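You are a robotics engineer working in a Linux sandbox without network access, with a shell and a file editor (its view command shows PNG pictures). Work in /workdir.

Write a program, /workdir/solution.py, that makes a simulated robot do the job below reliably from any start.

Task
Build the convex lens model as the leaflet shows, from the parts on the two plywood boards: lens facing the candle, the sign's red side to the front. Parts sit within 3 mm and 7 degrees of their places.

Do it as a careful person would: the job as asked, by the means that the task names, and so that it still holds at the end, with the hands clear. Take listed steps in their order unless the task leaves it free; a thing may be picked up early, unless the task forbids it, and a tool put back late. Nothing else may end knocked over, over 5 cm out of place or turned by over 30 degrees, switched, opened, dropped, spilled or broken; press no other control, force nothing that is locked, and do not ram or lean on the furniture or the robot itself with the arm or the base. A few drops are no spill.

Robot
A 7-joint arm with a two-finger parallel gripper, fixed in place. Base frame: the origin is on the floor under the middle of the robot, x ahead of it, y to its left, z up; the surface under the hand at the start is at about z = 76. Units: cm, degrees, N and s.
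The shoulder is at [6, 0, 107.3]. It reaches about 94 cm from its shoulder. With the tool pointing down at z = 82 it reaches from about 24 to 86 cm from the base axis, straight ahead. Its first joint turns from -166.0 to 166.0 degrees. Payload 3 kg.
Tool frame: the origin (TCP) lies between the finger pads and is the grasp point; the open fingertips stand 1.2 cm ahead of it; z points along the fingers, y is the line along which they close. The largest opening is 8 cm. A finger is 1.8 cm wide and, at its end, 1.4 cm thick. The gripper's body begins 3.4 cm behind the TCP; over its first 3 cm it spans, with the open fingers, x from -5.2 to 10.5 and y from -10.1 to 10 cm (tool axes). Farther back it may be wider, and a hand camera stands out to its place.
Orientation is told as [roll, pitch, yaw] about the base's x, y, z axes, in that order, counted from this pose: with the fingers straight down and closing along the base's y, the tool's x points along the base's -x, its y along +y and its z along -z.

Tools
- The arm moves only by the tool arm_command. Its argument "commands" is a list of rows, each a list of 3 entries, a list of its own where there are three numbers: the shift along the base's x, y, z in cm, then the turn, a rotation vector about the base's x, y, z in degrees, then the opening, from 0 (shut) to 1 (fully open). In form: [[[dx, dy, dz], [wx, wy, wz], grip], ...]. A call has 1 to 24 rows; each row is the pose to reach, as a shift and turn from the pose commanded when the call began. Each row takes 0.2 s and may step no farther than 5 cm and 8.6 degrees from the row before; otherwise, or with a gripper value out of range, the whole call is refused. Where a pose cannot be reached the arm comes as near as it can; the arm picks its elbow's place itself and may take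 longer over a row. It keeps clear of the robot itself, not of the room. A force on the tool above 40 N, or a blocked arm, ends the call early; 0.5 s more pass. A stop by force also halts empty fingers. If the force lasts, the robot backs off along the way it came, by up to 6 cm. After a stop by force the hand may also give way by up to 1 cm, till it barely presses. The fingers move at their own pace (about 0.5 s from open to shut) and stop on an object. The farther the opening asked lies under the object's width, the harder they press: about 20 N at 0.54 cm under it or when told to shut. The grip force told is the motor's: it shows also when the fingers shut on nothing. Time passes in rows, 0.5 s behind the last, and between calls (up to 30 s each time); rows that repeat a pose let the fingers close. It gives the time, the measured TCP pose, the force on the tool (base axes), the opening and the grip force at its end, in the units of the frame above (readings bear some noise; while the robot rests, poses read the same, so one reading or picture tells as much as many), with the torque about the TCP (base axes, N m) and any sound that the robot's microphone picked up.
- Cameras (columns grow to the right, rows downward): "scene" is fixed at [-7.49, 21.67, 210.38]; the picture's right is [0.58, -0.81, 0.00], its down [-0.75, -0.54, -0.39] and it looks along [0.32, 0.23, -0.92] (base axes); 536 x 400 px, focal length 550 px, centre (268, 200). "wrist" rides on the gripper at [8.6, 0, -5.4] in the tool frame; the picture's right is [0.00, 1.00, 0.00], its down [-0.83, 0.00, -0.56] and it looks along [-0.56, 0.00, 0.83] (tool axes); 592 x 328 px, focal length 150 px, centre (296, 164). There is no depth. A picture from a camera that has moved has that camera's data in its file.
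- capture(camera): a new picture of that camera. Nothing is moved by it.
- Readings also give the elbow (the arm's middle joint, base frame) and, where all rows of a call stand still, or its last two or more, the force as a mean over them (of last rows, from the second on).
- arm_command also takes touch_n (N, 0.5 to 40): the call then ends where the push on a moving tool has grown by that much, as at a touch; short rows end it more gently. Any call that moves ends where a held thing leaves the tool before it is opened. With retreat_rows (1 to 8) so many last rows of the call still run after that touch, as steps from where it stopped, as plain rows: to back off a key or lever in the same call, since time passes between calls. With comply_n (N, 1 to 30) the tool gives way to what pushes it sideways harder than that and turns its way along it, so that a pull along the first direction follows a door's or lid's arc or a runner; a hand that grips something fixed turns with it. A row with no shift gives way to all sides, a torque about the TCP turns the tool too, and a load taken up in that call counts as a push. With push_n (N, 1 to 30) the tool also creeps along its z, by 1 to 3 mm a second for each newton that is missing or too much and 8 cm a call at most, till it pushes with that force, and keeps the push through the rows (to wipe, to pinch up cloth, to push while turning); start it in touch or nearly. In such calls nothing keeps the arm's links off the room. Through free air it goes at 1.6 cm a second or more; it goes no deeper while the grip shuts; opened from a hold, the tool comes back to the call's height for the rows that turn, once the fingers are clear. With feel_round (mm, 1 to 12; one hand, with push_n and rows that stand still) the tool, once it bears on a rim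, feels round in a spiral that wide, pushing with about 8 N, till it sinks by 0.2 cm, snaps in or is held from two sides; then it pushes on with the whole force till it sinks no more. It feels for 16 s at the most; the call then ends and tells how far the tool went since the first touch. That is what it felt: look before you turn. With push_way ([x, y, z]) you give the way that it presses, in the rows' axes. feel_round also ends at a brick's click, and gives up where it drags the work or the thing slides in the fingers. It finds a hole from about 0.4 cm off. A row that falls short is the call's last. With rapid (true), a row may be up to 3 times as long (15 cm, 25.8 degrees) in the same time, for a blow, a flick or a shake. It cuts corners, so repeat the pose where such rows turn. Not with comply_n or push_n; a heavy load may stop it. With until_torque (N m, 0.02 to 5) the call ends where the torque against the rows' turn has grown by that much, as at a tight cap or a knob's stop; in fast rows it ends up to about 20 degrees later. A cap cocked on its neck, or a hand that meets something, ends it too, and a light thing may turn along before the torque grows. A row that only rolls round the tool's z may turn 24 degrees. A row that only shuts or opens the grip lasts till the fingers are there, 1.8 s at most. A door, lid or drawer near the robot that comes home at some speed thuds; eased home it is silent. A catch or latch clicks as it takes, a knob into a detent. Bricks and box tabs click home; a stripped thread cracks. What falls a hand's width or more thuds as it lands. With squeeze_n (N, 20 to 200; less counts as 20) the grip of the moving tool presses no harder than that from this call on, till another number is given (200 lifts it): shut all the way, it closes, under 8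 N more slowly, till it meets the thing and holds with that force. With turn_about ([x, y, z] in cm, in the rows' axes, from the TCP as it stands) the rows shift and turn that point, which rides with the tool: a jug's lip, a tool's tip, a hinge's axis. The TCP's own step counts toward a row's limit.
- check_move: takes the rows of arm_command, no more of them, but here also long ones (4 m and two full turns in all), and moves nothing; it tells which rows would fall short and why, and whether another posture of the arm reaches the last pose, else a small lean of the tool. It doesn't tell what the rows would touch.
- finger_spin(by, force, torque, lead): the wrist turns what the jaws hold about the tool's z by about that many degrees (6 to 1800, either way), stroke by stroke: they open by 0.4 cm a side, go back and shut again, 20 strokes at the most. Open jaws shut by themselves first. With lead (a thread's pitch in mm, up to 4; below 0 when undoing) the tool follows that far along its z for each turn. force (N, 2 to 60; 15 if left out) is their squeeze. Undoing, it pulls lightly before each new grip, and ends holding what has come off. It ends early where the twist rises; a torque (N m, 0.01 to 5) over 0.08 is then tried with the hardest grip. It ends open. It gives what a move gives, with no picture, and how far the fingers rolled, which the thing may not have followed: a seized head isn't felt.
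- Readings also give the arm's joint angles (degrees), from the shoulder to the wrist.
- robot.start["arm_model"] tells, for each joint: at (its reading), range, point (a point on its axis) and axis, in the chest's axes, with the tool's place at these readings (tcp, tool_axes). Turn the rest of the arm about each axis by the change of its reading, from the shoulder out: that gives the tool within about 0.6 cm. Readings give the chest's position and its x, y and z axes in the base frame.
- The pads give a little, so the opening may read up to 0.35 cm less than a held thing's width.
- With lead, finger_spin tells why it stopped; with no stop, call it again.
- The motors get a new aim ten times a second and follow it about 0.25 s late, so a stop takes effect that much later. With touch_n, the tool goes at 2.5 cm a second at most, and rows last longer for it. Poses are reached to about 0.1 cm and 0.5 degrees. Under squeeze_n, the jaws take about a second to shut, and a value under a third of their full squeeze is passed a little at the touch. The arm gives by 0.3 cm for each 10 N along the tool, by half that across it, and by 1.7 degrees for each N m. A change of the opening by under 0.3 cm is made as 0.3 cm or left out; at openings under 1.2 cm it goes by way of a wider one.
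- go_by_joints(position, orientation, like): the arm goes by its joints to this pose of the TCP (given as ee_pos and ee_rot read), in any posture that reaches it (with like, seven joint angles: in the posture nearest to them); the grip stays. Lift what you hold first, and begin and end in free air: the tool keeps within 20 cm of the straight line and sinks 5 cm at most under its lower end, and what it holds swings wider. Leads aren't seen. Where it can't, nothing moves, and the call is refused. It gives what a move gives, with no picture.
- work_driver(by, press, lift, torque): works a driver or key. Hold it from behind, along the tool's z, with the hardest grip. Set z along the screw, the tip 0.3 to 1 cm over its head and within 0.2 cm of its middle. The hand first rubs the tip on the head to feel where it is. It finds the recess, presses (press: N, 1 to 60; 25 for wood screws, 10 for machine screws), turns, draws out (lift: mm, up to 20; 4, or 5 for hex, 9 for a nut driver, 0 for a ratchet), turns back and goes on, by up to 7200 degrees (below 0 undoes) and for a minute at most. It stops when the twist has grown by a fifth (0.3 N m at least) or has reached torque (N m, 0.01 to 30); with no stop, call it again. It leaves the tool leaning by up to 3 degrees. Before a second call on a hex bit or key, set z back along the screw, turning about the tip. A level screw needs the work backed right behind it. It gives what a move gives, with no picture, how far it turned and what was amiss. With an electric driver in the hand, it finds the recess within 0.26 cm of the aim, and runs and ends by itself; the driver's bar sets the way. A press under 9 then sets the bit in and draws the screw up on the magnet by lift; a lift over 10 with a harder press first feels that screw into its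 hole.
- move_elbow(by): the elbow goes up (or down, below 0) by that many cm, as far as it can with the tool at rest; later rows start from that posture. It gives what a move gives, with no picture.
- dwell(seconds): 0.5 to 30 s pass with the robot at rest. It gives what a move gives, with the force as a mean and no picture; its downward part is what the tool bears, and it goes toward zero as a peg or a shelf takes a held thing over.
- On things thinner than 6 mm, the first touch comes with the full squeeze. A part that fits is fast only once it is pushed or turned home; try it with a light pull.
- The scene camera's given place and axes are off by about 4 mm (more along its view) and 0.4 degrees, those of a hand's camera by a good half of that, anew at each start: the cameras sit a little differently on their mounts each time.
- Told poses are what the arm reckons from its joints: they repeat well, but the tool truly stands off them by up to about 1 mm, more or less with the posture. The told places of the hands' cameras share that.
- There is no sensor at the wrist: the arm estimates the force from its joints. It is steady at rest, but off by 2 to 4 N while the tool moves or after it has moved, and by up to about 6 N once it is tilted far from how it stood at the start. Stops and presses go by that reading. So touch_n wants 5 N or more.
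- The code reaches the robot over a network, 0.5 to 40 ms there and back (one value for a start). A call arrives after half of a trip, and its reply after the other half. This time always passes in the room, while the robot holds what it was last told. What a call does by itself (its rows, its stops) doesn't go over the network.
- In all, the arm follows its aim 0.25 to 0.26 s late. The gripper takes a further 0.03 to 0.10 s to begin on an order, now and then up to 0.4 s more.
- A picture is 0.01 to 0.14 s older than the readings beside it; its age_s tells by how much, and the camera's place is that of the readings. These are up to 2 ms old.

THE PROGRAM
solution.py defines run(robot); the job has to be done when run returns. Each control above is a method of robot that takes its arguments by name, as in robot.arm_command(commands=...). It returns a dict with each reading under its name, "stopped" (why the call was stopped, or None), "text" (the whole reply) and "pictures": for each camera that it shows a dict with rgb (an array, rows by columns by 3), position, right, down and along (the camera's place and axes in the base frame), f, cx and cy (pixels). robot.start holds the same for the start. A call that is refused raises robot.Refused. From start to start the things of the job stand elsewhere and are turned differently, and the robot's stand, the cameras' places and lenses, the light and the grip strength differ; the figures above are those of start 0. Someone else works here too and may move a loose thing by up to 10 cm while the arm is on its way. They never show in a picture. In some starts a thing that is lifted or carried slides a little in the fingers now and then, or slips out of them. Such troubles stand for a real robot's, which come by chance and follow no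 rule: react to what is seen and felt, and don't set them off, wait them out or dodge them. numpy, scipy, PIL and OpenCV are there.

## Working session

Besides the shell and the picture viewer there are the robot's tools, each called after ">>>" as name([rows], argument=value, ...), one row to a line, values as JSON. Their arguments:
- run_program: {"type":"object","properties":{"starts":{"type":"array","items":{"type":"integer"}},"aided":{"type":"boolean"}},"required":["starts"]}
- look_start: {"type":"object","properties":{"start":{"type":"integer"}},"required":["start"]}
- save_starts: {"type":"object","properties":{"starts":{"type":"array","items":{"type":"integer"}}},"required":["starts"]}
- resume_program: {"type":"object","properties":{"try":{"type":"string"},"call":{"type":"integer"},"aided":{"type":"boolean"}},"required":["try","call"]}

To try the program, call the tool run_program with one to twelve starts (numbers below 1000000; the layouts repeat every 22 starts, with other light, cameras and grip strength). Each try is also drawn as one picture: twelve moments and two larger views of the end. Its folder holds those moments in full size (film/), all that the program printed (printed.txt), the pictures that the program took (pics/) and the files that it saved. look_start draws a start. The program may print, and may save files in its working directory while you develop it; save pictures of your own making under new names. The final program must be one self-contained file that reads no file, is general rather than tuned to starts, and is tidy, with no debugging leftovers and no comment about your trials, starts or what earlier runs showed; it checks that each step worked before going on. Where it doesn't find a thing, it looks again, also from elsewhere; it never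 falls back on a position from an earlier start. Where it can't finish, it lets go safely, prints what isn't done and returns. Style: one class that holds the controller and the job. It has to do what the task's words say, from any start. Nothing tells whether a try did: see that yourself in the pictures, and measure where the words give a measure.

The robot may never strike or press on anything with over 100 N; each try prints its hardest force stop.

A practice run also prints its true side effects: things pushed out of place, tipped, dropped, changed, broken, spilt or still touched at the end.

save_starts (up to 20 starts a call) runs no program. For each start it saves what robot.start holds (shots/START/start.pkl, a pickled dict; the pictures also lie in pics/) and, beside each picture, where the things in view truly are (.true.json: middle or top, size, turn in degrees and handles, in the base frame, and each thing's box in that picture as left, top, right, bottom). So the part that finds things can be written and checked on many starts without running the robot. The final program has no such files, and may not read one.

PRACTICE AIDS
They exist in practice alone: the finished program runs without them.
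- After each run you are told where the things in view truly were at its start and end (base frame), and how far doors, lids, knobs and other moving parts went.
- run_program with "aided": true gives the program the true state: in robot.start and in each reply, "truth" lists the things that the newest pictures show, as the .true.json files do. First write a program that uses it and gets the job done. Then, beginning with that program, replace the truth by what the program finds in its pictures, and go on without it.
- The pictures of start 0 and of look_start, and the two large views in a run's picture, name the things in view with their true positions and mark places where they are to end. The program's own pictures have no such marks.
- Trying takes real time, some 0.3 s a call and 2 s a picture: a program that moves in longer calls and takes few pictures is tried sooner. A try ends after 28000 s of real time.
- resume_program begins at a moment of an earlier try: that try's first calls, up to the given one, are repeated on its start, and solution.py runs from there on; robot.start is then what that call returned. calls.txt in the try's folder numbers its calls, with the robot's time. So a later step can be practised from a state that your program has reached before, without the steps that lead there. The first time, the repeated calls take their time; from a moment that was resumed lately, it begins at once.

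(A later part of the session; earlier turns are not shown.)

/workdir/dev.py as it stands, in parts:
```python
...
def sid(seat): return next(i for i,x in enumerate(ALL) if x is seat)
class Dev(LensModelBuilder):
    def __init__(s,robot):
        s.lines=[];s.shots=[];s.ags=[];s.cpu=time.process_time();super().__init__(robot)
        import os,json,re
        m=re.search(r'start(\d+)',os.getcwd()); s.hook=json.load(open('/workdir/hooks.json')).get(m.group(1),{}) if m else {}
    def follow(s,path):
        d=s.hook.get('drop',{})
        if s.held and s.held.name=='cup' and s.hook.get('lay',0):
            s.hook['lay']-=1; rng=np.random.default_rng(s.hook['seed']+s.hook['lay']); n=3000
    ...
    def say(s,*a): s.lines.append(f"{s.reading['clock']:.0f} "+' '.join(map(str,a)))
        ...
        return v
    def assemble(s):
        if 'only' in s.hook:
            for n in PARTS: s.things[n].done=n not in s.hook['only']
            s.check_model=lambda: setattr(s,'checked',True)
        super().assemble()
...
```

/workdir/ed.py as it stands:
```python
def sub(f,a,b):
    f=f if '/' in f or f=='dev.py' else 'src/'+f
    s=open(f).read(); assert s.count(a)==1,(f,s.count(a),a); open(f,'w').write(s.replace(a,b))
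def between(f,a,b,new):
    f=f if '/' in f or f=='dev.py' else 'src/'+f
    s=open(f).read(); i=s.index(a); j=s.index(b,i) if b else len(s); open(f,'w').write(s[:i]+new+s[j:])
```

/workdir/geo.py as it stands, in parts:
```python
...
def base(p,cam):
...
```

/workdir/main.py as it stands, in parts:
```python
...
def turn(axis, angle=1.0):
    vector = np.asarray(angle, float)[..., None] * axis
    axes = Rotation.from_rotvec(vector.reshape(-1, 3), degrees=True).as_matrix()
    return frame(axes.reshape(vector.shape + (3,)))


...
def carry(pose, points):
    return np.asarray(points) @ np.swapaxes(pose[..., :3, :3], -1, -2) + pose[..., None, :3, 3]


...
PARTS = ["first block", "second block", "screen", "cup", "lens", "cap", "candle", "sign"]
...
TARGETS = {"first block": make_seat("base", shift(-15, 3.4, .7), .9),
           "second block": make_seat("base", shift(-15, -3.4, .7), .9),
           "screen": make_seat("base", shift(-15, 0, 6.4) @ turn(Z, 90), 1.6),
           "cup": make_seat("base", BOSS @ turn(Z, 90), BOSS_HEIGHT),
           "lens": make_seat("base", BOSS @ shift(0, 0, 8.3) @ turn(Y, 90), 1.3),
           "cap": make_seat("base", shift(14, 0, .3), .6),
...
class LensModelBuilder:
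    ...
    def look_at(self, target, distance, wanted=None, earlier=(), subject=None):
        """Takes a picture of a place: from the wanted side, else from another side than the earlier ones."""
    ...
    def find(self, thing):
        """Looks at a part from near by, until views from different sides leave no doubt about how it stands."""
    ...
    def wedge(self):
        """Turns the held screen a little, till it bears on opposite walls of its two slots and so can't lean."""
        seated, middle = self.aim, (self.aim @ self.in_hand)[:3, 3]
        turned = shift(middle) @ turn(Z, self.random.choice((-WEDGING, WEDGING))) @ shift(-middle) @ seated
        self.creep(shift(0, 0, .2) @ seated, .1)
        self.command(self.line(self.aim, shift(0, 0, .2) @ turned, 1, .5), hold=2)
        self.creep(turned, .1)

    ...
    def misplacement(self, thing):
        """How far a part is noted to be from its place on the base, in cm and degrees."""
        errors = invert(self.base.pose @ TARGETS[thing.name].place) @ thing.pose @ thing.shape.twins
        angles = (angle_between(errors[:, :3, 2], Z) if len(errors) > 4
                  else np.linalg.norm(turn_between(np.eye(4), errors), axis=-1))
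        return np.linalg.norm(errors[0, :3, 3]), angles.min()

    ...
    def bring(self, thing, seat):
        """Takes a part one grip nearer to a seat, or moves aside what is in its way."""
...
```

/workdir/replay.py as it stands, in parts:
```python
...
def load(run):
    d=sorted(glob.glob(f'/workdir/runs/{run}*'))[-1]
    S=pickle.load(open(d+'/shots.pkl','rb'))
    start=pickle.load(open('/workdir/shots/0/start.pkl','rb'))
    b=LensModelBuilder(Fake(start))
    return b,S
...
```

```bash
cd /workdir && cat > t41.py <<'EOF'
import pickle,numpy as np,sys
R=pickle.load(open('t40.pkl','rb')); k=sys.argv[1]
np.set_printoptions(precision=2,suppress=True)
for x in sorted(R,key=lambda x:-np.linalg.norm(x[2]))[:45]:
    r=x[4][k]; print(x[0],len(x[1]),'true',x[2],'%.2f'%np.linalg.norm(x[2]),x[3],'seen',r,'%.2f'%np.linalg.norm(r[:2]))
Q=[x for x in R if len(x[1])<4]
A=np.array([np.r_[x[4][k][0],x[4][k][2],1] for x in Q]); y=np.array([x[2][0] for x in Q])
for cols in ([0,2],[1,2],[0,1,2]):
    c=np.linalg.lstsq(A[:,cols],y,rcond=None)[0]; print(cols,c.round(3).tolist(),(y-A[:,cols]@c).std().round(3))
print('lean hist',np.histogram(np.abs(A[:,1]),np.arange(0,5,.5))[0])
EOF
python t41.py O.13
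```

```text
038_start1072 2 true [-0.07  0.55] 0.55 1 seen [-0.13  0.23 -0.69] 0.26
038_start1067 4 true [0.41 0.08] 0.42 3 seen [0.26 0.03 3.92] 0.26
038_start1067 2 true [0.4  0.06] 0.41 3 seen [0.17 0.05 2.96] 0.17
033_start1021 2 true [ 0.22 -0.3 ] 0.37 2 seen [ 0.18 -0.19  2.28] 0.26
033_start1012 2 true [0.01 0.32] 0.32 0 seen [-0.02  0.09 -0.11] 0.09
037_start1052 4 true [ 0.29 -0.07] 0.30 3 seen [ 0.18 -0.05  3.09] 0.18
037_start1054 2 true [0.3  0.04] 0.30 3 seen [ 0.23 -0.01  3.01] 0.23
034_start1028 2 true [ 0.29 -0.03] 0.29 3 seen [ 0.22 -0.07  3.31] 0.23
034_start1028 4 true [ 0.29 -0.03] 0.29 3 seen [ 0.26 -0.08  3.46] 0.27
032_start1002 4 true [0.29 0.06] 0.29 3 seen [0.18 0.06 2.77] 0.19
032_start1003 2 true [-0.2  -0.21] 0.29 1 seen [-0.18 -0.14 -0.86] 0.22
032_start1003 4 true [-0.21 -0.19] 0.28 1 seen [-0.2  -0.12 -1.01] 0.24
032_start1003 2 true [ 0.12 -0.24] 0.27 2 seen [ 0.07 -0.22  1.66] 0.23
032_start1003 2 true [-0.21 -0.17] 0.27 1 seen [-0.14 -0.07 -0.53] 0.16
032_start119 2 true [0.15 0.22] 0.27 2 seen [0.07 0.23 2.12] 0.24
031_start119 2 true [0.23 0.13] 0.26 3 seen [0.17 0.15 3.53] 0.22
034_start1025 4 true [ 0.26 -0.  ] 0.26 3 seen [0.18 0.07 3.47] 0.20
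038_start1067 2 true [0.24 0.06] 0.25 2 seen [0.2  0.03 3.19] 0.20
032_start1002 2 true [0.21 0.14] 0.25 2 seen [0.06 0.07 1.33] 0.10
038_start1071 2 true [0.16 0.19] 0.24 2 seen [0.1  0.14 2.62] 0.17
031_start114 2 true [-0.01  0.24] 0.24 0 seen [0.02 0.17 0.48] 0.17
037_start1050 4 true [ 0.24 -0.  ] 0.24 2 seen [ 0.16 -0.05  2.94] 0.17
038_start1066 4 true [-0.23  0.08] 0.24 2 seen [-0.24  0.06 -1.44] 0.25
038_start1071 4 true [0.16 0.18] 0.24 3 seen [0.17 0.13 3.16] 0.21
034_start1028 2 true [ 0.21 -0.1 ] 0.24 2 seen [ 0.11 -0.07  1.82] 0.13
033_start1018 4 true [-0.19 -0.14] 0.24 2 seen [-0.17 -0.08 -1.58] 0.19
038_start1066 2 true [-0.22  0.09] 0.24 2 seen [-0.14  0.07 -0.65] 0.16
031_start114 4 true [-0.02  0.23] 0.23 0 seen [-0.02  0.18  0.25] 0.18
033_start1012 4 true [0.08 0.21] 0.23 0 seen [-0.02  0.18  0.4 ] 0.18
032_start1004 2 true [-0.18  0.14] 0.23 2 seen [-0.22  0.11 -1.8 ] 0.24
033_start1013 2 true [-0.16  0.16] 0.22 2 seen [-0.24  0.07 -1.6 ] 0.25
037_start1052 2 true [ 0.22 -0.03] 0.22 2 seen [ 0.14 -0.06  2.68] 0.15
033_start1022 4 true [ 0.21 -0.04] 0.22 3 seen [ 0.13 -0.06  2.12] 0.14
038_start1071 2 true [0.16 0.15] 0.22 3 seen [0.08 0.09 2.07] 0.13
033_start1018 2 true [-0.19 -0.11] 0.22 2 seen [-0.17 -0.07 -1.54] 0.19
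031_start114 2 true [-0.18  0.12] 0.21 2 seen [-0.23  0.08 -1.96] 0.24
033_start1022 2 true [-0.2   0.05] 0.21 2 seen [-0.24 -0.01 -1.6 ] 0.24
031_start120 4 true [ 0.12 -0.15] 0.19 2 seen [ 0.07 -0.06  1.68] 0.09
032_start119 2 true [0.16 0.1 ] 0.19 2 seen [0.05 0.06 2.29] 0.08
034_start1025 2 true [ 0.19 -0.  ] 0.19 2 seen [0.12 0.06 2.31] 0.14
033_start1021 4 true [ 0.14 -0.12] 0.18 2 seen [ 0.08 -0.05  1.56] 0.10
037_start1057 4 true [ 0.14 -0.12] 0.18 2 seen [ 0.07 -0.18  1.65] 0.20
037_start1050 2 true [ 0.17 -0.08] 0.18 2 seen [ 0.04 -0.07  1.53] 0.08
033_start1011 4 true [0.18 0.01] 0.18 1 seen [ 0.11 -0.    1.61] 0.11
031_start117 2 true [0.06 0.17] 0.18 0 seen [-0.01  0.18  0.48] 0.18
[0, 2] [1.001, 0.054] 0.055
[1, 2] [0.086, -0.018] 0.059
[0, 1, 2] [0.752, 0.022, 0.035] 0.055
lean hist [29 27  6 15  6  6  3  1  0]
```

```bash
cd /workdir && python - <<'EOF'
from ed import *
sub('dev.py','''    def assemble(s):
''','''    def wedge(s):
        if not getattr(s,'nowedge',False): super().wedge()
    def probe(s):
        t=s.things['screen']
        for state in (0,1):
            B=s.base.pose; c=carry(B,[(-15,0,6.4)])[0]; ids=[]
            for az,el,d in PROBES:
                w=B[:3,:3]@(turn(Z,az)@turn(Y,el))[:3,2]
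                try: ids.append(s.look_at(c,d,w,subject=t).id)
                except RuntimeError as e: ids.append(-1)
            s.say('PROBE',ids)
            if state==0:
                s.nowedge=True; s.find(t); s.bring(t,TARGETS['screen']); s.find(t)
    def assemble(s):
        if s.hook.get('probe'):
            s.hook['only']=PARTS[:3]; s.sits_well=lambda t,*a: t.seat is TARGETS[t.name] and s.misplacement(t)[0]<.45
            for n in PARTS: s.things[n].done=n not in s.hook['only']
            s.check_model=lambda: setattr(s,'checked',True)
            super().assemble(); return s.probe()
''')
sub('dev.py','class Dev(','PROBES=[(90,35,16),(90,55,16),(135,40,17),(180,35,17),(180,55,16),(225,40,17),(270,55,16),(270,35,16),(315,40,17),(0,55,16),(0,35,17),(45,40,17),(0,0,17),(0,0,22)]\nclass Dev(')
import json
json.dump({str(s):{'probe':1} for s in range(1073,1085)},open('hooks.json','w'))
EOF
rm -rf sc; python -c "import dev"
```

```text
(no output)
```

>>> run_program(starts=[1073,1074,1075,1076,1077,1078,1079,1080,1081,1082,1083,1084], aided=true)

```text
start 1073: the program ran to its end; ended at 511 s after 234 calls; force stops 0; side effects: none; picture: runs/039_start1073/film.png
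truly, at the start (base frame, cm): lens model base middle [24.2, 48.6, 77.8], turned 149.0 degrees; slotted block middle [-6.7, 67.9, 77.2], turned 106.0 degrees; slotted block middle [1.2, 74.1, 79.2], turned 85.0 degrees; white screen board middle [8.5, 79.0, 82.1], turned -43.0 degrees; red title sign middle [4.9, 75.1, 78.9], turned -43.0 degrees; slit paper cup middle [49.1, 36.3, 81.4], turned -139.0 degrees; round glass lens middle [43.1, 28.7, 78.9], turned -136.0 degrees; green bottle cap middle [59.5, 27.7, 78.5], turned 52.0 degrees; yellow candle middle [48.9, 21.7, 80.0], turned 134.0 degrees; screen parts board middle [4.5, 74.8, 76.8], turned -43.0 degrees
truly, at the end (base frame, cm): lens model base middle [24.2, 48.6, 77.8], turned 149.0 degrees; slotted block middle [38.9, 43.8, 79.1], turned 149.0 degrees; slotted block middle [35.4, 37.9, 79.1], turned 149.0 degrees; white screen board middle [36.9, 41.0, 84.8], turned -121.0 degrees; red title sign middle [4.9, 75.1, 78.9], turned -43.0 degrees; slit paper cup middle [49.1, 36.3, 81.4], turned -139.0 degrees; round glass lens middle [43.1, 28.7, 78.9], turned -136.0 degrees; green bottle cap middle [59.5, 27.7, 78.5], turned 52.0 degrees; yellow candle middle [48.9, 21.7, 80.0], turned 134.0 degrees
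truly, parts that move: lighter trigger slides from 0 (shut) to 8 (open) mm: -0 at the start, -0 to -0 on the way, -0 at the end; matchbox tray slides from 0 (shut) to 98 (open) mm: 0 at the start, 0 to 0 on the way, 0 at the end
Not in place: screen

start 1074: the program ran to its end; ended at 486 s after 220 calls; force stops 0; side effects: none; picture: runs/039_start1074/film.png
truly, at the start (base frame, cm): lens model base middle [44.3, 60.6, 77.8], turned -59.0 degrees; slotted block middle [7.5, 80.2, 79.2], turned -61.0 degrees; slotted block middle [24.7, 74.2, 79.2], turned -27.0 degrees; white screen board middle [23.8, 83.9, 82.1], turned -44.0 degrees; red title sign middle [20.1, 80.1, 78.9], turned -44.0 degrees; slit paper cup middle [65.5, 40.8, 81.4], turned -180.0 degrees; round glass lens middle [56.7, 33.5, 78.9], turned -140.0 degrees; green bottle cap middle [75.3, 35.6, 77.6], turned 132.0 degrees; yellow candle middle [62.0, 26.2, 80.0], turned 130.0 degrees; screen parts board middle [19.8, 79.7, 76.8], turned -44.0 degrees
truly, at the end (base frame, cm): lens model base middle [44.3, 60.6, 77.8], turned -59.0 degrees; slotted block middle [33.7, 71.7, 79.1], turned -59.0 degrees; slotted block middle [39.5, 75.2, 79.1], turned -59.0 degrees; white screen board middle [36.6, 73.4, 84.8], turned -149.0 degrees; red title sign middle [20.1, 80.1, 78.9], turned -44.0 degrees; slit paper cup middle [65.5, 40.8, 81.4], turned -180.0 degrees; round glass lens middle [56.7, 33.5, 78.9], turned -140.0 degrees; green bottle cap middle [75.3, 35.6, 77.6], turned 132.0 degrees; yellow candle middle [62.0, 26.2, 80.0], turned 130.0 degrees; screen parts board middle [19.7, 79.7, 76.8], turned -44.0 degrees
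truly, parts that move: lighter trigger slides from 0 (shut) to 8 (open) mm: -0 at the start, -0 to -0 on the way, -0 at the end; matchbox tray slides from 0 (shut) to 98 (open) mm: 0 at the start, 0 to 0 on the way, 0 at the end
Not in place: screen

start 1075: the program ran to its end; ended at 491 s after 235 calls; force stops 0; side effects: none; picture: runs/039_start1075/film.png
truly, at the start (base frame, cm): lens model base middle [30.4, 42.8, 77.8], turned -45.0 degrees; slotted block middle [1.6, 70.4, 79.2], turned 158.0 degrees; slotted block middle [-1.8, 59.7, 77.2], turned 80.0 degrees; white screen board middle [13.9, 69.9, 82.1], turned -45.0 degrees; red title sign middle [10.1, 66.2, 78.9], turned -45.0 degrees; slit paper cup middle [53.9, 30.0, 81.4], turned -62.0 degrees; round glass lens middle [46.9, 21.8, 78.9], turned -140.0 degrees; green bottle cap middle [57.5, 21.3, 78.5], turned -129.0 degrees; yellow candle middle [52.2, 14.5, 80.0], turned 130.0 degrees; lens parts board middle [52.8, 21.6, 76.8], turned -50.0 degrees; lens model leaflet middle [70.4, 48.1, 90.8], turned -43.0 degrees
truly, at the end (base frame, cm): lens model base middle [30.4, 42.8, 77.8], turned -45.0 degrees; slotted block middle [17.3, 50.9, 79.1], turned 135.0 degrees; slotted block middle [22.1, 55.8, 79.1], turned 136.0 degrees; white screen board middle [19.7, 53.3, 84.8], turned -135.0 degrees; red title sign middle [10.1, 66.2, 78.9], turned -45.0 degrees; slit paper cup middle [53.9, 30.0, 81.4], turned -62.0 degrees; round glass lens middle [46.9, 21.8, 78.9], turned -140.0 degrees; green bottle cap middle [57.5, 21.3, 78.5], turned -129.0 degrees; yellow candle middle [52.2, 14.5, 80.0], turned 130.0 degrees
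truly, parts that move: lighter trigger slides from 0 (shut) to 8 (open) mm: -0 at the start, -0 to -0 on the way, -0 at the end; matchbox tray slides from 0 (shut) to 98 (open) mm: 0 at the start, 0 to 0 on the way, 0 at the end
Not in place: screen

start 1076: the program ran to its end; ended at 537 s after 258 calls; force stops 0; side effects: none; picture: runs/039_start1076/film.png
truly, at the start (base frame, cm): lens model base middle [58.4, 16.1, 77.8], turned -88.0 degrees; slotted block middle [53.6, 47.2, 79.2], turned -116.0 degrees; slotted block middle [61.1, 58.6, 77.2], turned 177.0 degrees; white screen board middle [63.2, 46.2, 82.1], turned -92.0 degrees; red title sign middle [57.9, 46.4, 78.9], turned -92.0 degrees; slit paper cup middle [63.7, -19.3, 81.4], turned -151.0 degrees; round glass lens middle [52.5, -11.0, 78.9], turned -176.0 degrees; green bottle cap middle [49.2, -16.1, 78.5], turned 48.0 degrees; yellow candle middle [52.6, -20.0, 80.0], turned 94.0 degrees; lens parts board middle [57.2, -14.6, 76.8], turned -86.0 degrees
truly, at the end (base frame, cm): lens model base middle [58.4, 16.1, 77.8], turned -88.0 degrees; slotted block middle [61.3, 31.3, 79.1], turned -88.0 degrees; slotted block middle [54.4, 31.0, 79.1], turned -88.0 degrees; white screen board middle [57.8, 31.2, 84.8], turned -178.0 degrees; red title sign middle [58.0, 46.4, 78.9], turned -92.0 degrees; slit paper cup middle [63.7, -19.3, 81.4], turned -151.0 degrees; round glass lens middle [52.5, -11.0, 78.9], turned -176.0 degrees; green bottle cap middle [49.2, -16.1, 78.5], turned 48.0 degrees; yellow candle middle [52.6, -20.0, 80.0], turned 94.0 degrees
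truly, parts that move: lighter trigger slides from 0 (shut) to 8 (open) mm: -0 at the start, -0 to -0 on the way, -0 at the end
Not in place: screen

start 1077: the program ran to its end; ended at 479 s after 224 calls; force stops 0; side effects: none; picture: runs/039_start1077/film.png
truly, at the start (base frame, cm): lens model base middle [35.2, 53.1, 77.8], turned -36.0 degrees; slotted block middle [3.5, 64.2, 79.2], turned 140.0 degrees; slotted block middle [8.8, 58.9, 77.2], turned 24.0 degrees; white screen board middle [6.4, 74.3, 82.1], turned -44.0 degrees; red title sign middle [2.6, 70.5, 78.9], turned -44.0 degrees; slit paper cup middle [51.6, 31.3, 81.4], turned 18.0 degrees; round glass lens middle [44.7, 22.4, 78.9], turned -139.0 degrees; green bottle cap middle [62.4, 24.3, 77.7], turned -95.0 degrees; yellow candle middle [50.2, 15.2, 80.0], turned 131.0 degrees; screen parts board middle [2.3, 70.1, 76.8], turned -44.0 degrees
truly, at the end (base frame, cm): lens model base middle [35.2, 53.1, 77.8], turned -36.0 degrees; slotted block middle [21.1, 59.1, 79.1], turned -36.0 degrees; slotted block middle [25.1, 64.7, 79.1], turned 144.0 degrees; white screen board middle [22.9, 62.1, 84.8], turned 54.0 degrees; red title sign middle [2.7, 70.6, 78.9], turned -45.0 degrees; slit paper cup middle [51.6, 31.3, 81.4], turned 18.0 degrees; round glass lens middle [44.7, 22.4, 78.9], turned -139.0 degrees; green bottle cap middle [62.4, 24.3, 77.7], turned -95.0 degrees; yellow candle middle [50.2, 15.2, 80.0], turned 131.0 degrees; lens parts board middle [50.6, 22.3, 76.8], turned -49.0 degrees
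truly, parts that move: lighter trigger slides from 0 (shut) to 8 (open) mm: -0 at the start, -0 to -0 on the way, -0 at the end; matchbox tray slides from 0 (shut) to 98 (open) mm: 0 at the start, 0 to 0 on the way, 0 at the end
Not in place: screen

start 1078: the program ran to its end; ended at 646 s after 298 calls; force stops 0; side effects: none; picture: runs/039_start1078/film.png
truly, at the start (base frame, cm): lens model base middle [38.5, 55.5, 77.8], turned -45.0 degrees; slotted block middle [8.1, 67.2, 79.2], turned 156.0 degrees; slotted block middle [26.4, 77.8, 77.2], turned -127.0 degrees; white screen board middle [15.7, 79.3, 82.1], turned -45.0 degrees; red title sign middle [12.0, 75.5, 78.9], turned -45.0 degrees; slit paper cup middle [56.0, 38.9, 81.4], turned -136.0 degrees; round glass lens middle [51.4, 30.6, 78.9], turned -143.0 degrees; green bottle cap middle [64.7, 24.1, 78.5], turned 9.0 degrees; yellow candle middle [56.3, 23.0, 80.0], turned 127.0 degrees
truly, at the end (base frame, cm): lens model base middle [38.5, 55.5, 77.8], turned -45.0 degrees; slotted block middle [30.2, 68.5, 79.1], turned 136.0 degrees; slotted block middle [25.5, 63.7, 79.1], turned 136.0 degrees; white screen board middle [27.9, 66.1, 84.8], turned 45.0 degrees; red title sign middle [12.0, 75.6, 78.9], turned -45.0 degrees; slit paper cup middle [56.0, 38.9, 81.4], turned -136.0 degrees; round glass lens middle [51.4, 30.6, 78.9], turned -143.0 degrees; green bottle cap middle [64.7, 24.1, 78.5], turned 9.0 degrees; yellow candle middle [56.3, 23.0, 80.0], turned 127.0 degrees
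truly, parts that move: lighter trigger slides from 0 (shut) to 8 (open) mm: -0 at the start, -0 to -0 on the way, -0 at the end
Not in place: screen

start 1079: the program ran to its end; ended at 1117 s after 478 calls; force stops 0; side effects: none; picture: runs/039_start1079/film.png
truly, at the start (base frame, cm): lens model base middle [29.6, 45.8, 77.8], turned -48.0 degrees; slotted block middle [6.3, 84.6, 77.2], turned 97.0 degrees; slotted block middle [18.2, 70.1, 77.2], turned -58.0 degrees; white screen board middle [11.2, 72.1, 82.1], turned -66.0 degrees; red title sign middle [6.3, 69.9, 78.9], turned -66.0 degrees; slit paper cup middle [60.9, 16.9, 80.8], turned -163.0 degrees; round glass lens middle [45.3, 23.5, 78.9], turned -135.0 degrees; green bottle cap middle [48.4, 19.9, 78.5], turned -105.0 degrees; yellow candle middle [51.3, 16.6, 80.0], turned 135.0 degrees; lens parts board middle [51.3, 23.7, 76.8], turned -45.0 degrees; lens model leaflet middle [62.3, 49.1, 90.8], turned -50.0 degrees
truly, at the end (base frame, cm): lens model base middle [29.6, 45.8, 77.8], turned -48.0 degrees; slotted block middle [22.1, 59.3, 79.1], turned 132.0 degrees; slotted block middle [17.1, 54.7, 79.1], turned -48.0 degrees; white screen board middle [17.3, 75.0, 76.9], turned -64.0 degrees; red title sign middle [7.0, 47.0, 79.0], turned -65.0 degrees; slit paper cup middle [60.9, 16.9, 80.8], turned -163.0 degrees; round glass lens middle [45.3, 23.5, 78.9], turned -135.0 degrees; green bottle cap middle [48.4, 19.9, 78.5], turned -105.0 degrees; yellow candle middle [51.3, 16.6, 80.0], turned 135.0 degrees; screen parts board middle [7.0, 47.2, 76.9], turned -65.0 degrees
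truly, parts that move: lighter trigger slides from 0 (shut) to 8 (open) mm: -0 at the start, -0 to -0 on the way, -0 at the end; matchbox tray slides from 0 (shut) to 98 (open) mm: 0 at the start, 0 to 0 on the way, 0 at the end
Not in place: screen

start 1080: the program ran to its end; ended at 547 s after 264 calls; force stops 0; side effects: none; picture: runs/039_start1080/film.png
truly, at the start (base frame, cm): lens model base middle [35.9, 62.4, 77.8], turned -42.0 degrees; slotted block middle [-3.4, 82.9, 77.2], turned -105.0 degrees; slotted block middle [8.8, 72.5, 79.2], turned -45.0 degrees; white screen board middle [14.3, 83.0, 82.1], turned -45.0 degrees; red title sign middle [10.6, 79.2, 78.9], turned -45.0 degrees; slit paper cup middle [58.2, 44.1, 81.4], turned 40.0 degrees; round glass lens middle [51.5, 39.0, 78.9], turned -140.0 degrees; green bottle cap middle [51.2, 32.7, 78.5], turned 170.0 degrees; yellow candle middle [56.9, 31.8, 80.0], turned 130.0 degrees
truly, at the end (base frame, cm): lens model base middle [35.9, 62.4, 77.8], turned -42.0 degrees; slotted block middle [22.5, 70.0, 79.1], turned -42.0 degrees; slotted block middle [27.1, 75.0, 79.1], turned -42.0 degrees; white screen board middle [24.6, 72.7, 84.8], turned -132.0 degrees; red title sign middle [10.6, 79.2, 78.9], turned -45.0 degrees; slit paper cup middle [58.2, 44.1, 81.4], turned 40.0 degrees; round glass lens middle [51.5, 39.0, 78.9], turned -140.0 degrees; green bottle cap middle [51.2, 32.7, 78.5], turned 170.0 degrees; yellow candle middle [56.9, 31.8, 80.0], turned 130.0 degrees
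truly, parts that move: lighter trigger slides from 0 (shut) to 8 (open) mm: -0 at the start, -0 to -0 on the way, -0 at the end; matchbox tray slides from 0 (shut) to 98 (open) mm: 0 at the start, 0 to 0 on the way, 0 at the end
Not in place: screen

start 1081: the program ran to its end; ended at 562 s after 249 calls; force stops 0; side effects: none; picture: runs/039_start1081/film.png
truly, at the start (base frame, cm): lens model base middle [35.0, 51.2, 77.8], turned -32.0 degrees; slotted block middle [1.1, 73.5, 79.2], turned -95.0 degrees; slotted block middle [10.9, 84.5, 79.2], turned 10.0 degrees; white screen board middle [16.8, 77.4, 82.1], turned -45.0 degrees; red title sign middle [13.0, 73.6, 78.9], turned -45.0 degrees; slit paper cup middle [59.8, 32.0, 81.4], turned 94.0 degrees; round glass lens middle [50.1, 24.8, 78.9], turned -122.0 degrees; green bottle cap middle [54.8, 13.9, 77.5], turned -25.0 degrees; yellow candle middle [57.4, 19.5, 80.0], turned 148.0 degrees; lens parts board middle [55.8, 26.4, 76.8], turned -32.0 degrees
truly, at the end (base frame, cm): lens model base middle [35.0, 51.2, 77.8], turned -32.0 degrees; slotted block middle [24.2, 62.1, 79.1], turned 147.0 degrees; slotted block middle [20.5, 56.4, 79.1], turned 148.0 degrees; white screen board middle [22.4, 59.2, 84.8], turned 58.0 degrees; red title sign middle [13.0, 73.6, 78.9], turned -45.0 degrees; slit paper cup middle [59.8, 32.0, 81.4], turned 94.0 degrees; round glass lens middle [50.1, 24.8, 78.9], turned -122.0 degrees; green bottle cap middle [54.8, 13.9, 77.5], turned -25.0 degrees; yellow candle middle [57.4, 19.5, 80.0], turned 148.0 degrees
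truly, parts that move: lighter trigger slides from 0 (shut) to 8 (open) mm: -0 at the start, -0 to -0 on the way, -0 at the end; matchbox tray slides from 0 (shut) to 98 (open) mm: 0 at the start, 0 to 0 on the way, 0 at the end
Not in place: screen

start 1082: the program ran to its end; ended at 481 s after 237 calls; force stops 0; side effects: none; picture: runs/039_start1082/film.png
truly, at the start (base frame, cm): lens model base middle [42.7, 50.6, 77.8], turned -41.0 degrees; slotted block middle [17.6, 76.4, 79.2], turned -64.0 degrees; slotted block middle [12.6, 72.8, 79.2], turned 127.0 degrees; white screen board middle [20.7, 76.5, 82.1], turned -58.0 degrees; red title sign middle [16.1, 73.7, 78.9], turned -58.0 degrees; slit paper cup middle [64.5, 33.6, 81.4], turned 46.0 degrees; round glass lens middle [58.3, 28.0, 78.9], turned -134.0 degrees; green bottle cap middle [72.6, 29.8, 78.5], turned -152.0 degrees; yellow candle middle [64.3, 21.2, 80.0], turned 136.0 degrees; lens parts board middle [64.2, 28.3, 76.8], turned -44.0 degrees; lens model leaflet middle [75.7, 53.2, 90.8], turned -36.0 degrees
truly, at the end (base frame, cm): lens model base middle [42.7, 50.6, 77.8], turned -41.0 degrees; slotted block middle [29.1, 57.9, 79.1], turned 139.0 degrees; slotted block middle [33.6, 63.1, 79.1], turned 139.0 degrees; white screen board middle [31.3, 60.5, 84.8], turned -131.0 degrees; red title sign middle [16.2, 73.7, 78.9], turned -58.0 degrees; slit paper cup middle [64.5, 33.6, 81.4], turned 46.0 degrees; round glass lens middle [58.3, 28.0, 78.9], turned -134.0 degrees; green bottle cap middle [72.6, 29.8, 78.5], turned -152.0 degrees; yellow candle middle [64.3, 21.2, 80.0], turned 136.0 degrees
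truly, parts that move: lighter trigger slides from 0 (shut) to 8 (open) mm: -0 at the start, -0 to -0 on the way, -0 at the end; matchbox tray slides from 0 (shut) to 98 (open) mm: 0 at the start, 0 to 0 on the way, 0 at the end
Not in place: screen

start 1083: the program ran to its end; ended at 429 s after 204 calls; force stops 0; side effects: none; picture: runs/039_start1083/film.png
truly, at the start (base frame, cm): lens model base middle [29.9, 62.5, 77.8], turned -48.0 degrees; slotted block middle [-6.2, 76.1, 79.2], turned -4.0 degrees; slotted block middle [6.1, 72.8, 79.2], turned -166.0 degrees; white screen board middle [6.5, 84.0, 82.1], turned -40.0 degrees; red title sign middle [3.1, 79.9, 78.9], turned -40.0 degrees; slit paper cup middle [56.5, 32.8, 81.4], turned -38.0 degrees; round glass lens middle [42.4, 30.8, 78.9], turned -140.0 degrees; green bottle cap middle [37.9, 32.2, 78.5], turned 5.0 degrees; yellow candle middle [47.7, 23.4, 80.0], turned 130.0 degrees; lens parts board middle [48.3, 30.5, 76.8], turned -50.0 degrees; lens model leaflet middle [63.7, 60.1, 90.8], turned -51.0 degrees
truly, at the end (base frame, cm): lens model base middle [29.9, 62.5, 77.8], turned -48.0 degrees; slotted block middle [22.4, 76.0, 79.1], turned -48.0 degrees; slotted block middle [17.3, 71.4, 79.1], turned 132.0 degrees; white screen board middle [20.1, 73.5, 84.8], turned -138.0 degrees; red title sign middle [3.0, 79.9, 78.9], turned -40.0 degrees; slit paper cup middle [56.5, 32.8, 81.4], turned -38.0 degrees; round glass lens middle [42.4, 30.8, 78.9], turned -140.0 degrees; green bottle cap middle [37.9, 32.2, 78.5], turned 5.0 degrees; yellow candle middle [47.7, 23.4, 80.0], turned 130.0 degrees
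truly, parts that move: lighter trigger slides from 0 (shut) to 8 (open) mm: -0 at the start, -0 to -0 on the way, -0 at the end
Not in place: screen

start 1084: the program ran to its end; ended at 467 s after 208 calls; force stops 0; side effects: none; picture: runs/039_start1084/film.png
truly, at the start (base frame, cm): lens model base middle [40.7, 49.6, 77.8], turned 161.0 degrees; slotted block middle [22.3, 69.8, 79.2], turned -108.0 degrees; slotted block middle [10.5, 70.8, 79.2], turned -20.0 degrees; white screen board middle [20.1, 80.7, 82.1], turned -45.0 degrees; red title sign middle [16.3, 77.0, 78.9], turned -45.0 degrees; slit paper cup middle [66.6, 34.5, 81.4], turned 40.0 degrees; round glass lens middle [59.8, 29.5, 78.9], turned -140.0 degrees; green bottle cap middle [61.7, 25.0, 78.5], turned 166.0 degrees; yellow candle middle [65.1, 22.2, 80.0], turned 130.0 degrees; lens parts board middle [65.7, 29.2, 76.8], turned -50.0 degrees
truly, at the end (base frame, cm): lens model base middle [40.7, 49.6, 77.8], turned 161.0 degrees; slotted block middle [53.7, 41.5, 79.1], turned -19.0 degrees; slotted block middle [56.0, 48.0, 79.1], turned -19.0 degrees; white screen board middle [54.9, 44.8, 84.8], turned -109.0 degrees; red title sign middle [16.3, 77.0, 78.9], turned -45.0 degrees; slit paper cup middle [66.6, 34.5, 81.4], turned 40.0 degrees; round glass lens middle [59.8, 29.5, 78.9], turned -140.0 degrees; green bottle cap middle [61.7, 25.0, 78.5], turned 166.0 degrees; yellow candle middle [65.1, 22.2, 80.0], turned 130.0 degrees
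truly, parts that move: lighter trigger slides from 0 (shut) to 8 (open) mm: -0 at the start, -0 to -0 on the way, -0 at the end
Not in place: screen
```

```bash
cd /workdir && grep -n -v "true in hand" runs/039_start1079/log.txt | sed -n 1,135p | cut -c1-200
```

```text
1:0  locate base [0] 50 [29.76 45.83 78.48] h-48.2 t0.0 seat0 ['2.34/2.71', '1.46/2.71']
2:10  locate base [1, 2] 12 [29.94 45.81 78.5 ] h-48.1 t0.0 seat0 ['3.98/5.28', '2.43/5.29']
3:10  locate screen board [1, 2] 52 [ 6.03 69.89 77.61] h-66.0 t0.0 seat0 ['2.13/3.62', '1.66/3.90']
4:10  locate lens board [1, 2] 52 [51.65 23.44 77.73] h-45.1 t0.0 seat0 ['2.13/3.22', '1.39/3.20']
5:10  locate leaflet [1, 2] 52 [55.24 42.75 78.39] h-50.1 t0.1 seat0 ['1.57/3.50', '0.09/3.55']
6:54    STOP stopped in row 24: touch;'s line, as far alon [-0.1, -0.9, 1.6] None w 1.47
7:56 felt 78.44 seen 78.82
8:56 calib d[ 0.6 -3.5  2. ]mm r[-0.2  0.2 -0. ] [29.68 45.86 78.44] h-48.1 t0.0 0.86
9:68  measure lens board [7, 8] True 0.62 d[-4.8 -0.6 -0. ]mm r[-0.  -0.   0.1]
10:68  measure lens [7, 8] True 0.45 d[ 0.3 -0.2  0. ]mm r[ 0.1 -1.5  0.6]
11:68  measure candle [7, 8] True 0.66 d[ 0.3 -0.  -0. ]mm r[-0.2  0.   0. ]
12:68  locate cup [7, 8] 21 [59.78 18.07 77.47] h17.8 t24.4 seat0 ['0.76/1.20', '0.46/1.16']
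13:68  locate cap [7, 8] 21 [48.47 19.91 78.5 ] h7.1 t0.0 seat0 ['1.61/2.25', '0.09/0.26']
14:99  measure screen board [9, 10] True 0.71 d[ 0.4 -1.7 -0.4]mm r[-0.  -0.  -0.1]
15:99  measure screen [9, 10] True 0.39 d[-0.7 -1.7 -0. ]mm r[ 1.  -0.7  0.2]
16:99  measure sign [9, 10] True 0.60 d[ 0.  -0.3 -0. ]mm r[-0.7  0.1 -0.2]
17:99  locate first block [9, 10] 21 [ 6.38 84.7  77.25] h76.7 t90.0 seat0 ['1.52/2.04', '1.22/2.39']
18:99  locate second block [9, 10] 21 None []
19:126  locate second block [11, 12] 28 [18.11 70.11 78.25] h15.2 t56.9 seat0 ['0.45/0.64', '0.38/0.54']
20:126 SCOUT second block [18.11 70.11 78.25] h15.2 t56.9 true [([6.3, 84.6, 77.2], 97.0, 90)]
21:142  locate first block [13] 12 [ 6.35 84.63 77.3 ] h-19.5 t90.0 seat0 ['0.89/1.43', '0.73/1.44']
22:153  measure screen [13, 14] True 0.32 d[ 0.1 -0.1  0. ]mm r[0.7 0.3 0.1]
23:153  locate first block [13, 14] 2.5 [ 6.4  84.69 77.23] h121.3 t90.0 seat0 ['2.15/2.95', '1.53/2.97']
24:153 PLAN first block [ 6.4  84.69 77.23] h121.3 t90.0 tool tilt 18.0 grip [ 1.1 -0.3 -0.3] station [ 0.89 67.51 78.81] h-28.9 t90.0
25:169  measure first block [15] True 0.75 d[-0.   0.2  0.2]mm r[-0.  -0.   0.2]
26:174  measure first block [15, 16] True 0.75 d[ 0.4 -0.4  0.7]mm r[0.  0.  0.3]
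27:178  picked w 2.38 17.7
29:182  held block [17] d[-0.1 -0.8 -0.1]mm r[-0.  0.  0.] w 2.38
31:188  held block [18] d[ 0.1 -0.8 -0. ]mm r[0. 0. 0.] w 2.38
32:196  LOWER block from d[ 0.1 -0.4  5.2]mm r[-0.   0.  -0.1] -> d[-0.7 -0.   0. ]mm r[-0.   0.  -0.1] left 0.00 F [-0.7  0.2  3.6]
33:197  sag 0.0
34:204  locate first block [19] 12 [ 1.15 67.5  78.86] h-33.2 t90.0 seat0 ['0.92/1.15', '0.74/1.51']
35:210  measure screen [19, 20] False 0.00 d[0. 0. 0.]mm r[0. 0. 0.]
36:210  locate first block [19, 20] 2.5 [ 1.16 67.5  78.87] h-94.1 t90.0 seat0 ['1.95/2.99', '1.30/3.02']
37:210 PLAN first block [ 1.16 67.5  78.87] h-94.1 t90.0 tool tilt 60.0 grip [-0.6 -0.   1.1] station [21.77 50.18 80.35] h180.0 t20.0
38:221  measure first block [21] True 0.58 d[ 0.3  0.  -0. ]mm r[ 0.  -0.  -0.6]
39:226  measure first block [21, 22] True 0.72 d[-0.  -0.2  0.2]mm r[ 0. -0. -1.]
40:229  picked w 2.38 19.0
42:233  held block [23] d[-0.1 -0.8 -0.2]mm r[-0.   0.1  0. ] w 2.38
44:238  held block [24] d[-0.3 -0.6 -0.3]mm r[0.  0.1 0. ] w 2.38
45:245    STOP stopped in row 8: touch;'s line, as far along [-0.4, 0.6, 1.3] None w 2.38
46:245  LOWER block from d[ 0.4 -0.1  4.8]mm r[-0.  0. -0.] -> d[ 0.2  0.2 -0.5]mm r[-0.  0. -0.] left -0.05 F [-0.6 -0.6  0.5]
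47:246  sag -0.05
48:253  locate first block [25] 12 [22.69 50.19 80.13] h0.3 t0.0 seat0 ['1.25/1.59', '0.87/1.24']
49:260  locate second block [26] 12 [18.33 70.27 77.25] h89.7 t90.0 seat0 ['0.97/1.38', '0.68/1.37']
50:260  locate first block [25, 26] 2.5 [22.68 50.14 80.1 ] h-179.3 t0.0 seat0 ['2.30/2.96', '1.54/2.18']
51:260 PLAN first block [22.68 50.14 80.1 ] h-179.3 t0.0 tool tilt 0.0 grip [0.  0.  1.1] station None
52:268  measure first block [27] True 0.83 d[0.3 0.3 0. ]mm r[-0.   0.  -0.2]
53:273  measure first block [27, 28] True 0.82 d[0.3 0.4 0.2]mm r[-0.   0.  -0.2]
54:276  picked w 2.38 18.6
56:281  held block [29] d[-0.1 -1.1 -0.2]mm r[0.  0.1 0. ] w 2.38
58:284  held block [30] d[-0.2 -0.7 -0.2]mm r[ 0. -0. -0.] w 2.38
59:284  measure base [30] True 0.97 d[-0.3  0.2  0.1]mm r[ 0.1  0.  -0. ]
61:288  held block [31] d[-0.  -0.8 -0. ]mm r[ 0. -0.  0.] w 2.38
62:288  measure base [31] True 0.98 d[-0.1  0.1 -0.2]mm r[ 0.1 -0.   0. ]
63:292    STOP stopped in row 6: touch;'s line, as far along [0.1, -0.4, 2.9] None w 2.38
64:292  LOWER block from d[ 0.1  0.3 10.8]mm r[0.  0.1 0.2] -> d[-0.   0.5 10.3]mm r[0.  0.1 0.2] left 1.03 F [-0.4  0.1  1.3]
66:293  held block [32] d[-0.1 -0.9 -0.2]mm r[0. 0. 0.] w 2.38
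67:293  measure base [32] True 0.98 d[0.2 0.1 0.3]mm r[0. 0. 0.]
68:296    STOP stopped in row 5: touch;'s line, as far along [-1.1, 1.1, 1.9] None w 2.38
69:296  LOWER block from d[-0.2 -0.2 10.8]mm r[-0.   0.  -0.4] -> d[-0.3 -0.3  9.9]mm r[-0.   0.  -0.4] left 0.99 F [-0.1 -0.7  0.7]
71:297  held block [33] d[-0.1 -1.  -0.1]mm r[0. 0. 0.] w 2.38
72:297  measure base [33] True 0.98 d[-0.1  0.   0. ]mm r[ 0. -0.  0.]
73:303    STOP stopped in row 7: touch;'s line, as far along [0.0, 0.3, 0.9] None w 2.38
74:303  LOWER block from d[-1.1  0.1 10.9]mm r[-0.1  0.1  0.1] -> d[-0.9  0.2  9.8]mm r[-0.1  0.1  0.2] left 0.98 F [-0.4 -0.6  0.4]
76:304  held block [34] d[-0.1 -1.  -0.1]mm r[ 0. -0.  0.] w 2.38
77:304  measure base [34] True 0.98 d[-0.3 -0.1 -0.1]mm r[ 0. -0. -0.]
78:309  LOWER block from d[ 1.   0.2 11. ]mm r[-0.1  0.1  0.2] -> d[ 0.9 -0.1  1. ]mm r[-0.1  0.1  0.2] left 0.10 F [-0.4 -1.9  6.1]
79:318  measure base [35] True 0.92 d[ 0.7 -0.1  0.3]mm r[ 0.1  0.  -0. ]
80:323  measure base [35, 36] True 0.81 d[-0.2 -0.1 -0. ]mm r[ 0. -0.  0.]
81:323  measure first block [35, 36] True 0.74 d[-1.6  0.1 -1. ]mm r[-0.2 -0.   0.4]
82:328  locate second block [37] 12 [18.29 70.24 77.3 ] h8.6 t90.0 seat0 ['1.01/1.31', '0.82/0.96']
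83:339  measure screen [37, 38] True 0.76 d[ 2.2  8.6 -0.4]mm r[-6.3  1.9 -0.6]
84:339  locate second block [37, 38] 2.5 [18.26 70.18 77.25] h-156.9 t90.0 seat0 ['2.03/2.63', '1.62/2.29']
85:339 PLAN second block [18.26 70.18 77.25] h-156.9 t90.0 tool tilt 20.0 grip [1.2 0.  0.4] station [ 0.89 67.51 79.39] h180.0 t10.0
86:353  measure second block [39] True 0.69 d[-0.2  0.2  0.1]mm r[ 0.  -0.  -0.2]
87:358  measure second block [39, 40] True 0.73 d[0.1 0.7 0.5]mm r[ 0.   0.  -0.1]
88:361  picked w 2.36 18.3
90:365  held block [41] d[-0.1 -0.7 -0.2]mm r[-0.   0.1  0. ] w 2.36
92:372  held block [42] d[ 0.4 -0.4  0.3]mm r[ 0. -0.  0.] w 2.36
93:379  LOWER block from d[-0.2 -0.3  4.9]mm r[ 0. -0.  0.] -> d[ 0.  -0.6  1. ]mm r[ 0.3 -0.1 -0.1] left 0.10 F [-0.5 -0.1  6.5]
94:380  sag 0.1
95:390  locate second block [43] 12 [ 0.51 67.45 79.24] h-0.1 t0.0 seat0 ['1.05/1.64', '0.68/1.31']
96:396  measure screen [43, 44] True 0.52 d[-0.1 -0.1  0.4]mm r[ 0.2 -0.4  0.1]
97:396  locate second block [43, 44] 2.5 [ 0.53 67.43 79.27] h-179.6 t0.1 seat0 ['2.09/3.29', '1.41/2.48']
98:396 PLAN second block [ 0.53 67.43 79.27] h-179.6 t0.1 tool tilt 0.0 grip [ 0.  -0.   1.1] station None
99:403  measure second block [45] True 0.73 d[-0.1 -0.   0.1]mm r[-0.  -0.  -0.6]
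100:408  measure second block [45, 46] True 0.71 d[ 0.3 -0.3  0.2]mm r[-0.  -0.  -0.9]
101:411  picked w 2.36 19.0
103:415  held block [47] d[-0.  -0.8 -0.3]mm r[-0. -0.  0.] w 2.36
105:419  held block [48] d[-0.3 -0.1 -0.4]mm r[0.  0.1 0. ] w 2.36
106:419  measure base [48] True 0.83 d[ 0.6 -0.  -0.5]mm r[-0.1  0.1 -0.2]
108:424  held block [49] d[-0.2 -0.2 -0.4]mm r[0. 0. 0.] w 2.36
109:424  measure base [49] True 0.72 d[-0.  -0.1  0.4]mm r[-0.1 -0.   0.1]
110:431  LOWER block from d[-0.1 -0.6 11. ]mm r[ 0.1 -0.1  0. ] -> d[-0.2  0.   0.2]mm r[ 0.  -0.1  0. ] left 0.02 F [-0.9 -0.6  6.6]
111:439  measure base [50] True 0.77 d[-0.2  0.1 -0. ]mm r[-0.   0.   0.1]
112:442  measure base [50, 51] True 0.80 d[-0.2 -0.1 -0.1]mm r[-0.1 -0.  -0. ]
113:442  measure second block [50, 51] True 0.79 d[ 0.   0.4 -0.3]mm r[   0.2    0.2 -178.9]
114:444  measure screen board [52] True 0.50 d[0.9 0.4 0.4]mm r[0.  0.1 0.4]
115:452  measure screen board [52, 53] True 0.68 d[ 0.9  2.7 -0.2]mm r[ 0.  -0.   0.5]
116:452  measure screen [52, 53] True 0.83 d[-0.7 -2.5  0.1]mm r[0.7 0.3 0.8]
117:452 PLAN screen [12.09 72.56 82.19] h-64.7 t3.9 tool tilt 4.0 grip [-0.  0.  3.] station None
118:458  measure screen [54] True 0.71 d[ 0.3 -0.2 -0. ]mm r[-0.5  0.1 -0.1]
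119:462  measure screen [54, 55] True 0.68 d[ 0.5 -0.3  0. ]mm r[-0.6 -0.  -0. ]
120:466  picked w 0.28 19.0
122:470  held screen [56] d[ 0.  0. -0.]mm r[-0. -0. -0.] w 0.28
124:474  held screen [57] d[-0.  0. -0.]mm r[-0.  0.  0.] w 0.28
125:474  measure base [57] True 0.57 d[ 0.6  0.2 -0.4]mm r[-0. -0.  0.]
126:474  measure first block [57] False -0.72 d[0. 0. 0.]mm r[0. 0. 0.]
127:474 TROUBLE the first block has left its place
129:486  held screen [58] d[ 0.   0.2 -0. ]mm r[ 0.  0. -0.] w 0.28
130:489    STOP stopped in row 6: touch;'s line, as far along [-2.5, 0.8, 4.1] None w 0.28
131:490    STOP stopped in row 6: touch;'s line, as far along [-0.7, 0.8, 3.2] None w 0.28
132:490  LOWER screen from d[-0.3  1.2 33. ]mm r[ 0.4 -0.1 -0. ] -> d[-0.3 -0.  33.1]mm r[ 0.1 -0.1 -0. ] left 3.31 F [ 1.8  0.  -0.9]
133:491  sag 3.31
135:500  held screen [59] d[ 0.  -0.2  0. ]mm r[-0. -0.  0.] w 0.28
136:500  measure screen board [59] False -0.99 d[0. 0. 0.]mm r[0. 0. 0.]
137:500  locate screen board [59] 12 None []
139:505  held screen [60] d[0.  0.1 0. ]mm r[-0.  0.  0.] w 0.28
140:505  measure screen board [60] False -0.98 d[0. 0. 0.]mm r[0. 0. 0.]
141:505  locate screen board [60] 12 None []
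142:514  LOWER screen from d[ 0.  -0.6 14.2]mm r[0.1 0.1 0.2] -> d[ 0.  -0.7 -1.8]mm r[0.1 0.1 0.2] left -0.18 F [-0.4  1.2  0.3]
143:524  locate screen board [61] 12 None []
144:524  measure base [61] True 0.85 d[-0.4 -0.   0.4]mm r[-0.  0. -0.]
145:529  locate screen board [62] 12 None []
146:529  measure base [61, 62] True 0.89 d[-0.  -0.4  0.1]mm r[-0.  -0.1 -0.1]
147:529  measure first block [61, 62] True 0.75 d[-0.4 -0.5 -0. ]mm r[ 0.3 -0.  -0.4]
148:533  locate screen board [63] 12 None []
149:533  measure base [63] True 0.79 d[-0.2  0.1 -0. ]mm r[0.  0.1 0. ]
150:537  locate screen board [64] 12 None []
151:537  measure base [63, 64] True 0.81 d[-0.1 -0.  -0.1]mm r[-0.  0.  0.]
152:537  measure second block [63, 64] False -0.07 d[0. 0. 0.]mm r[0. 0. 0.]
153:548  locate screen board [65] 12 None []
154:548  measure base [63, 64, 65] True 0.81 d[ 0.  0. -0.]mm r[-0. -0. -0.]
155:548  measure second block [63, 64, 65] False -0.08 d[0. 0. 0.]mm r[0. 0. 0.]
```

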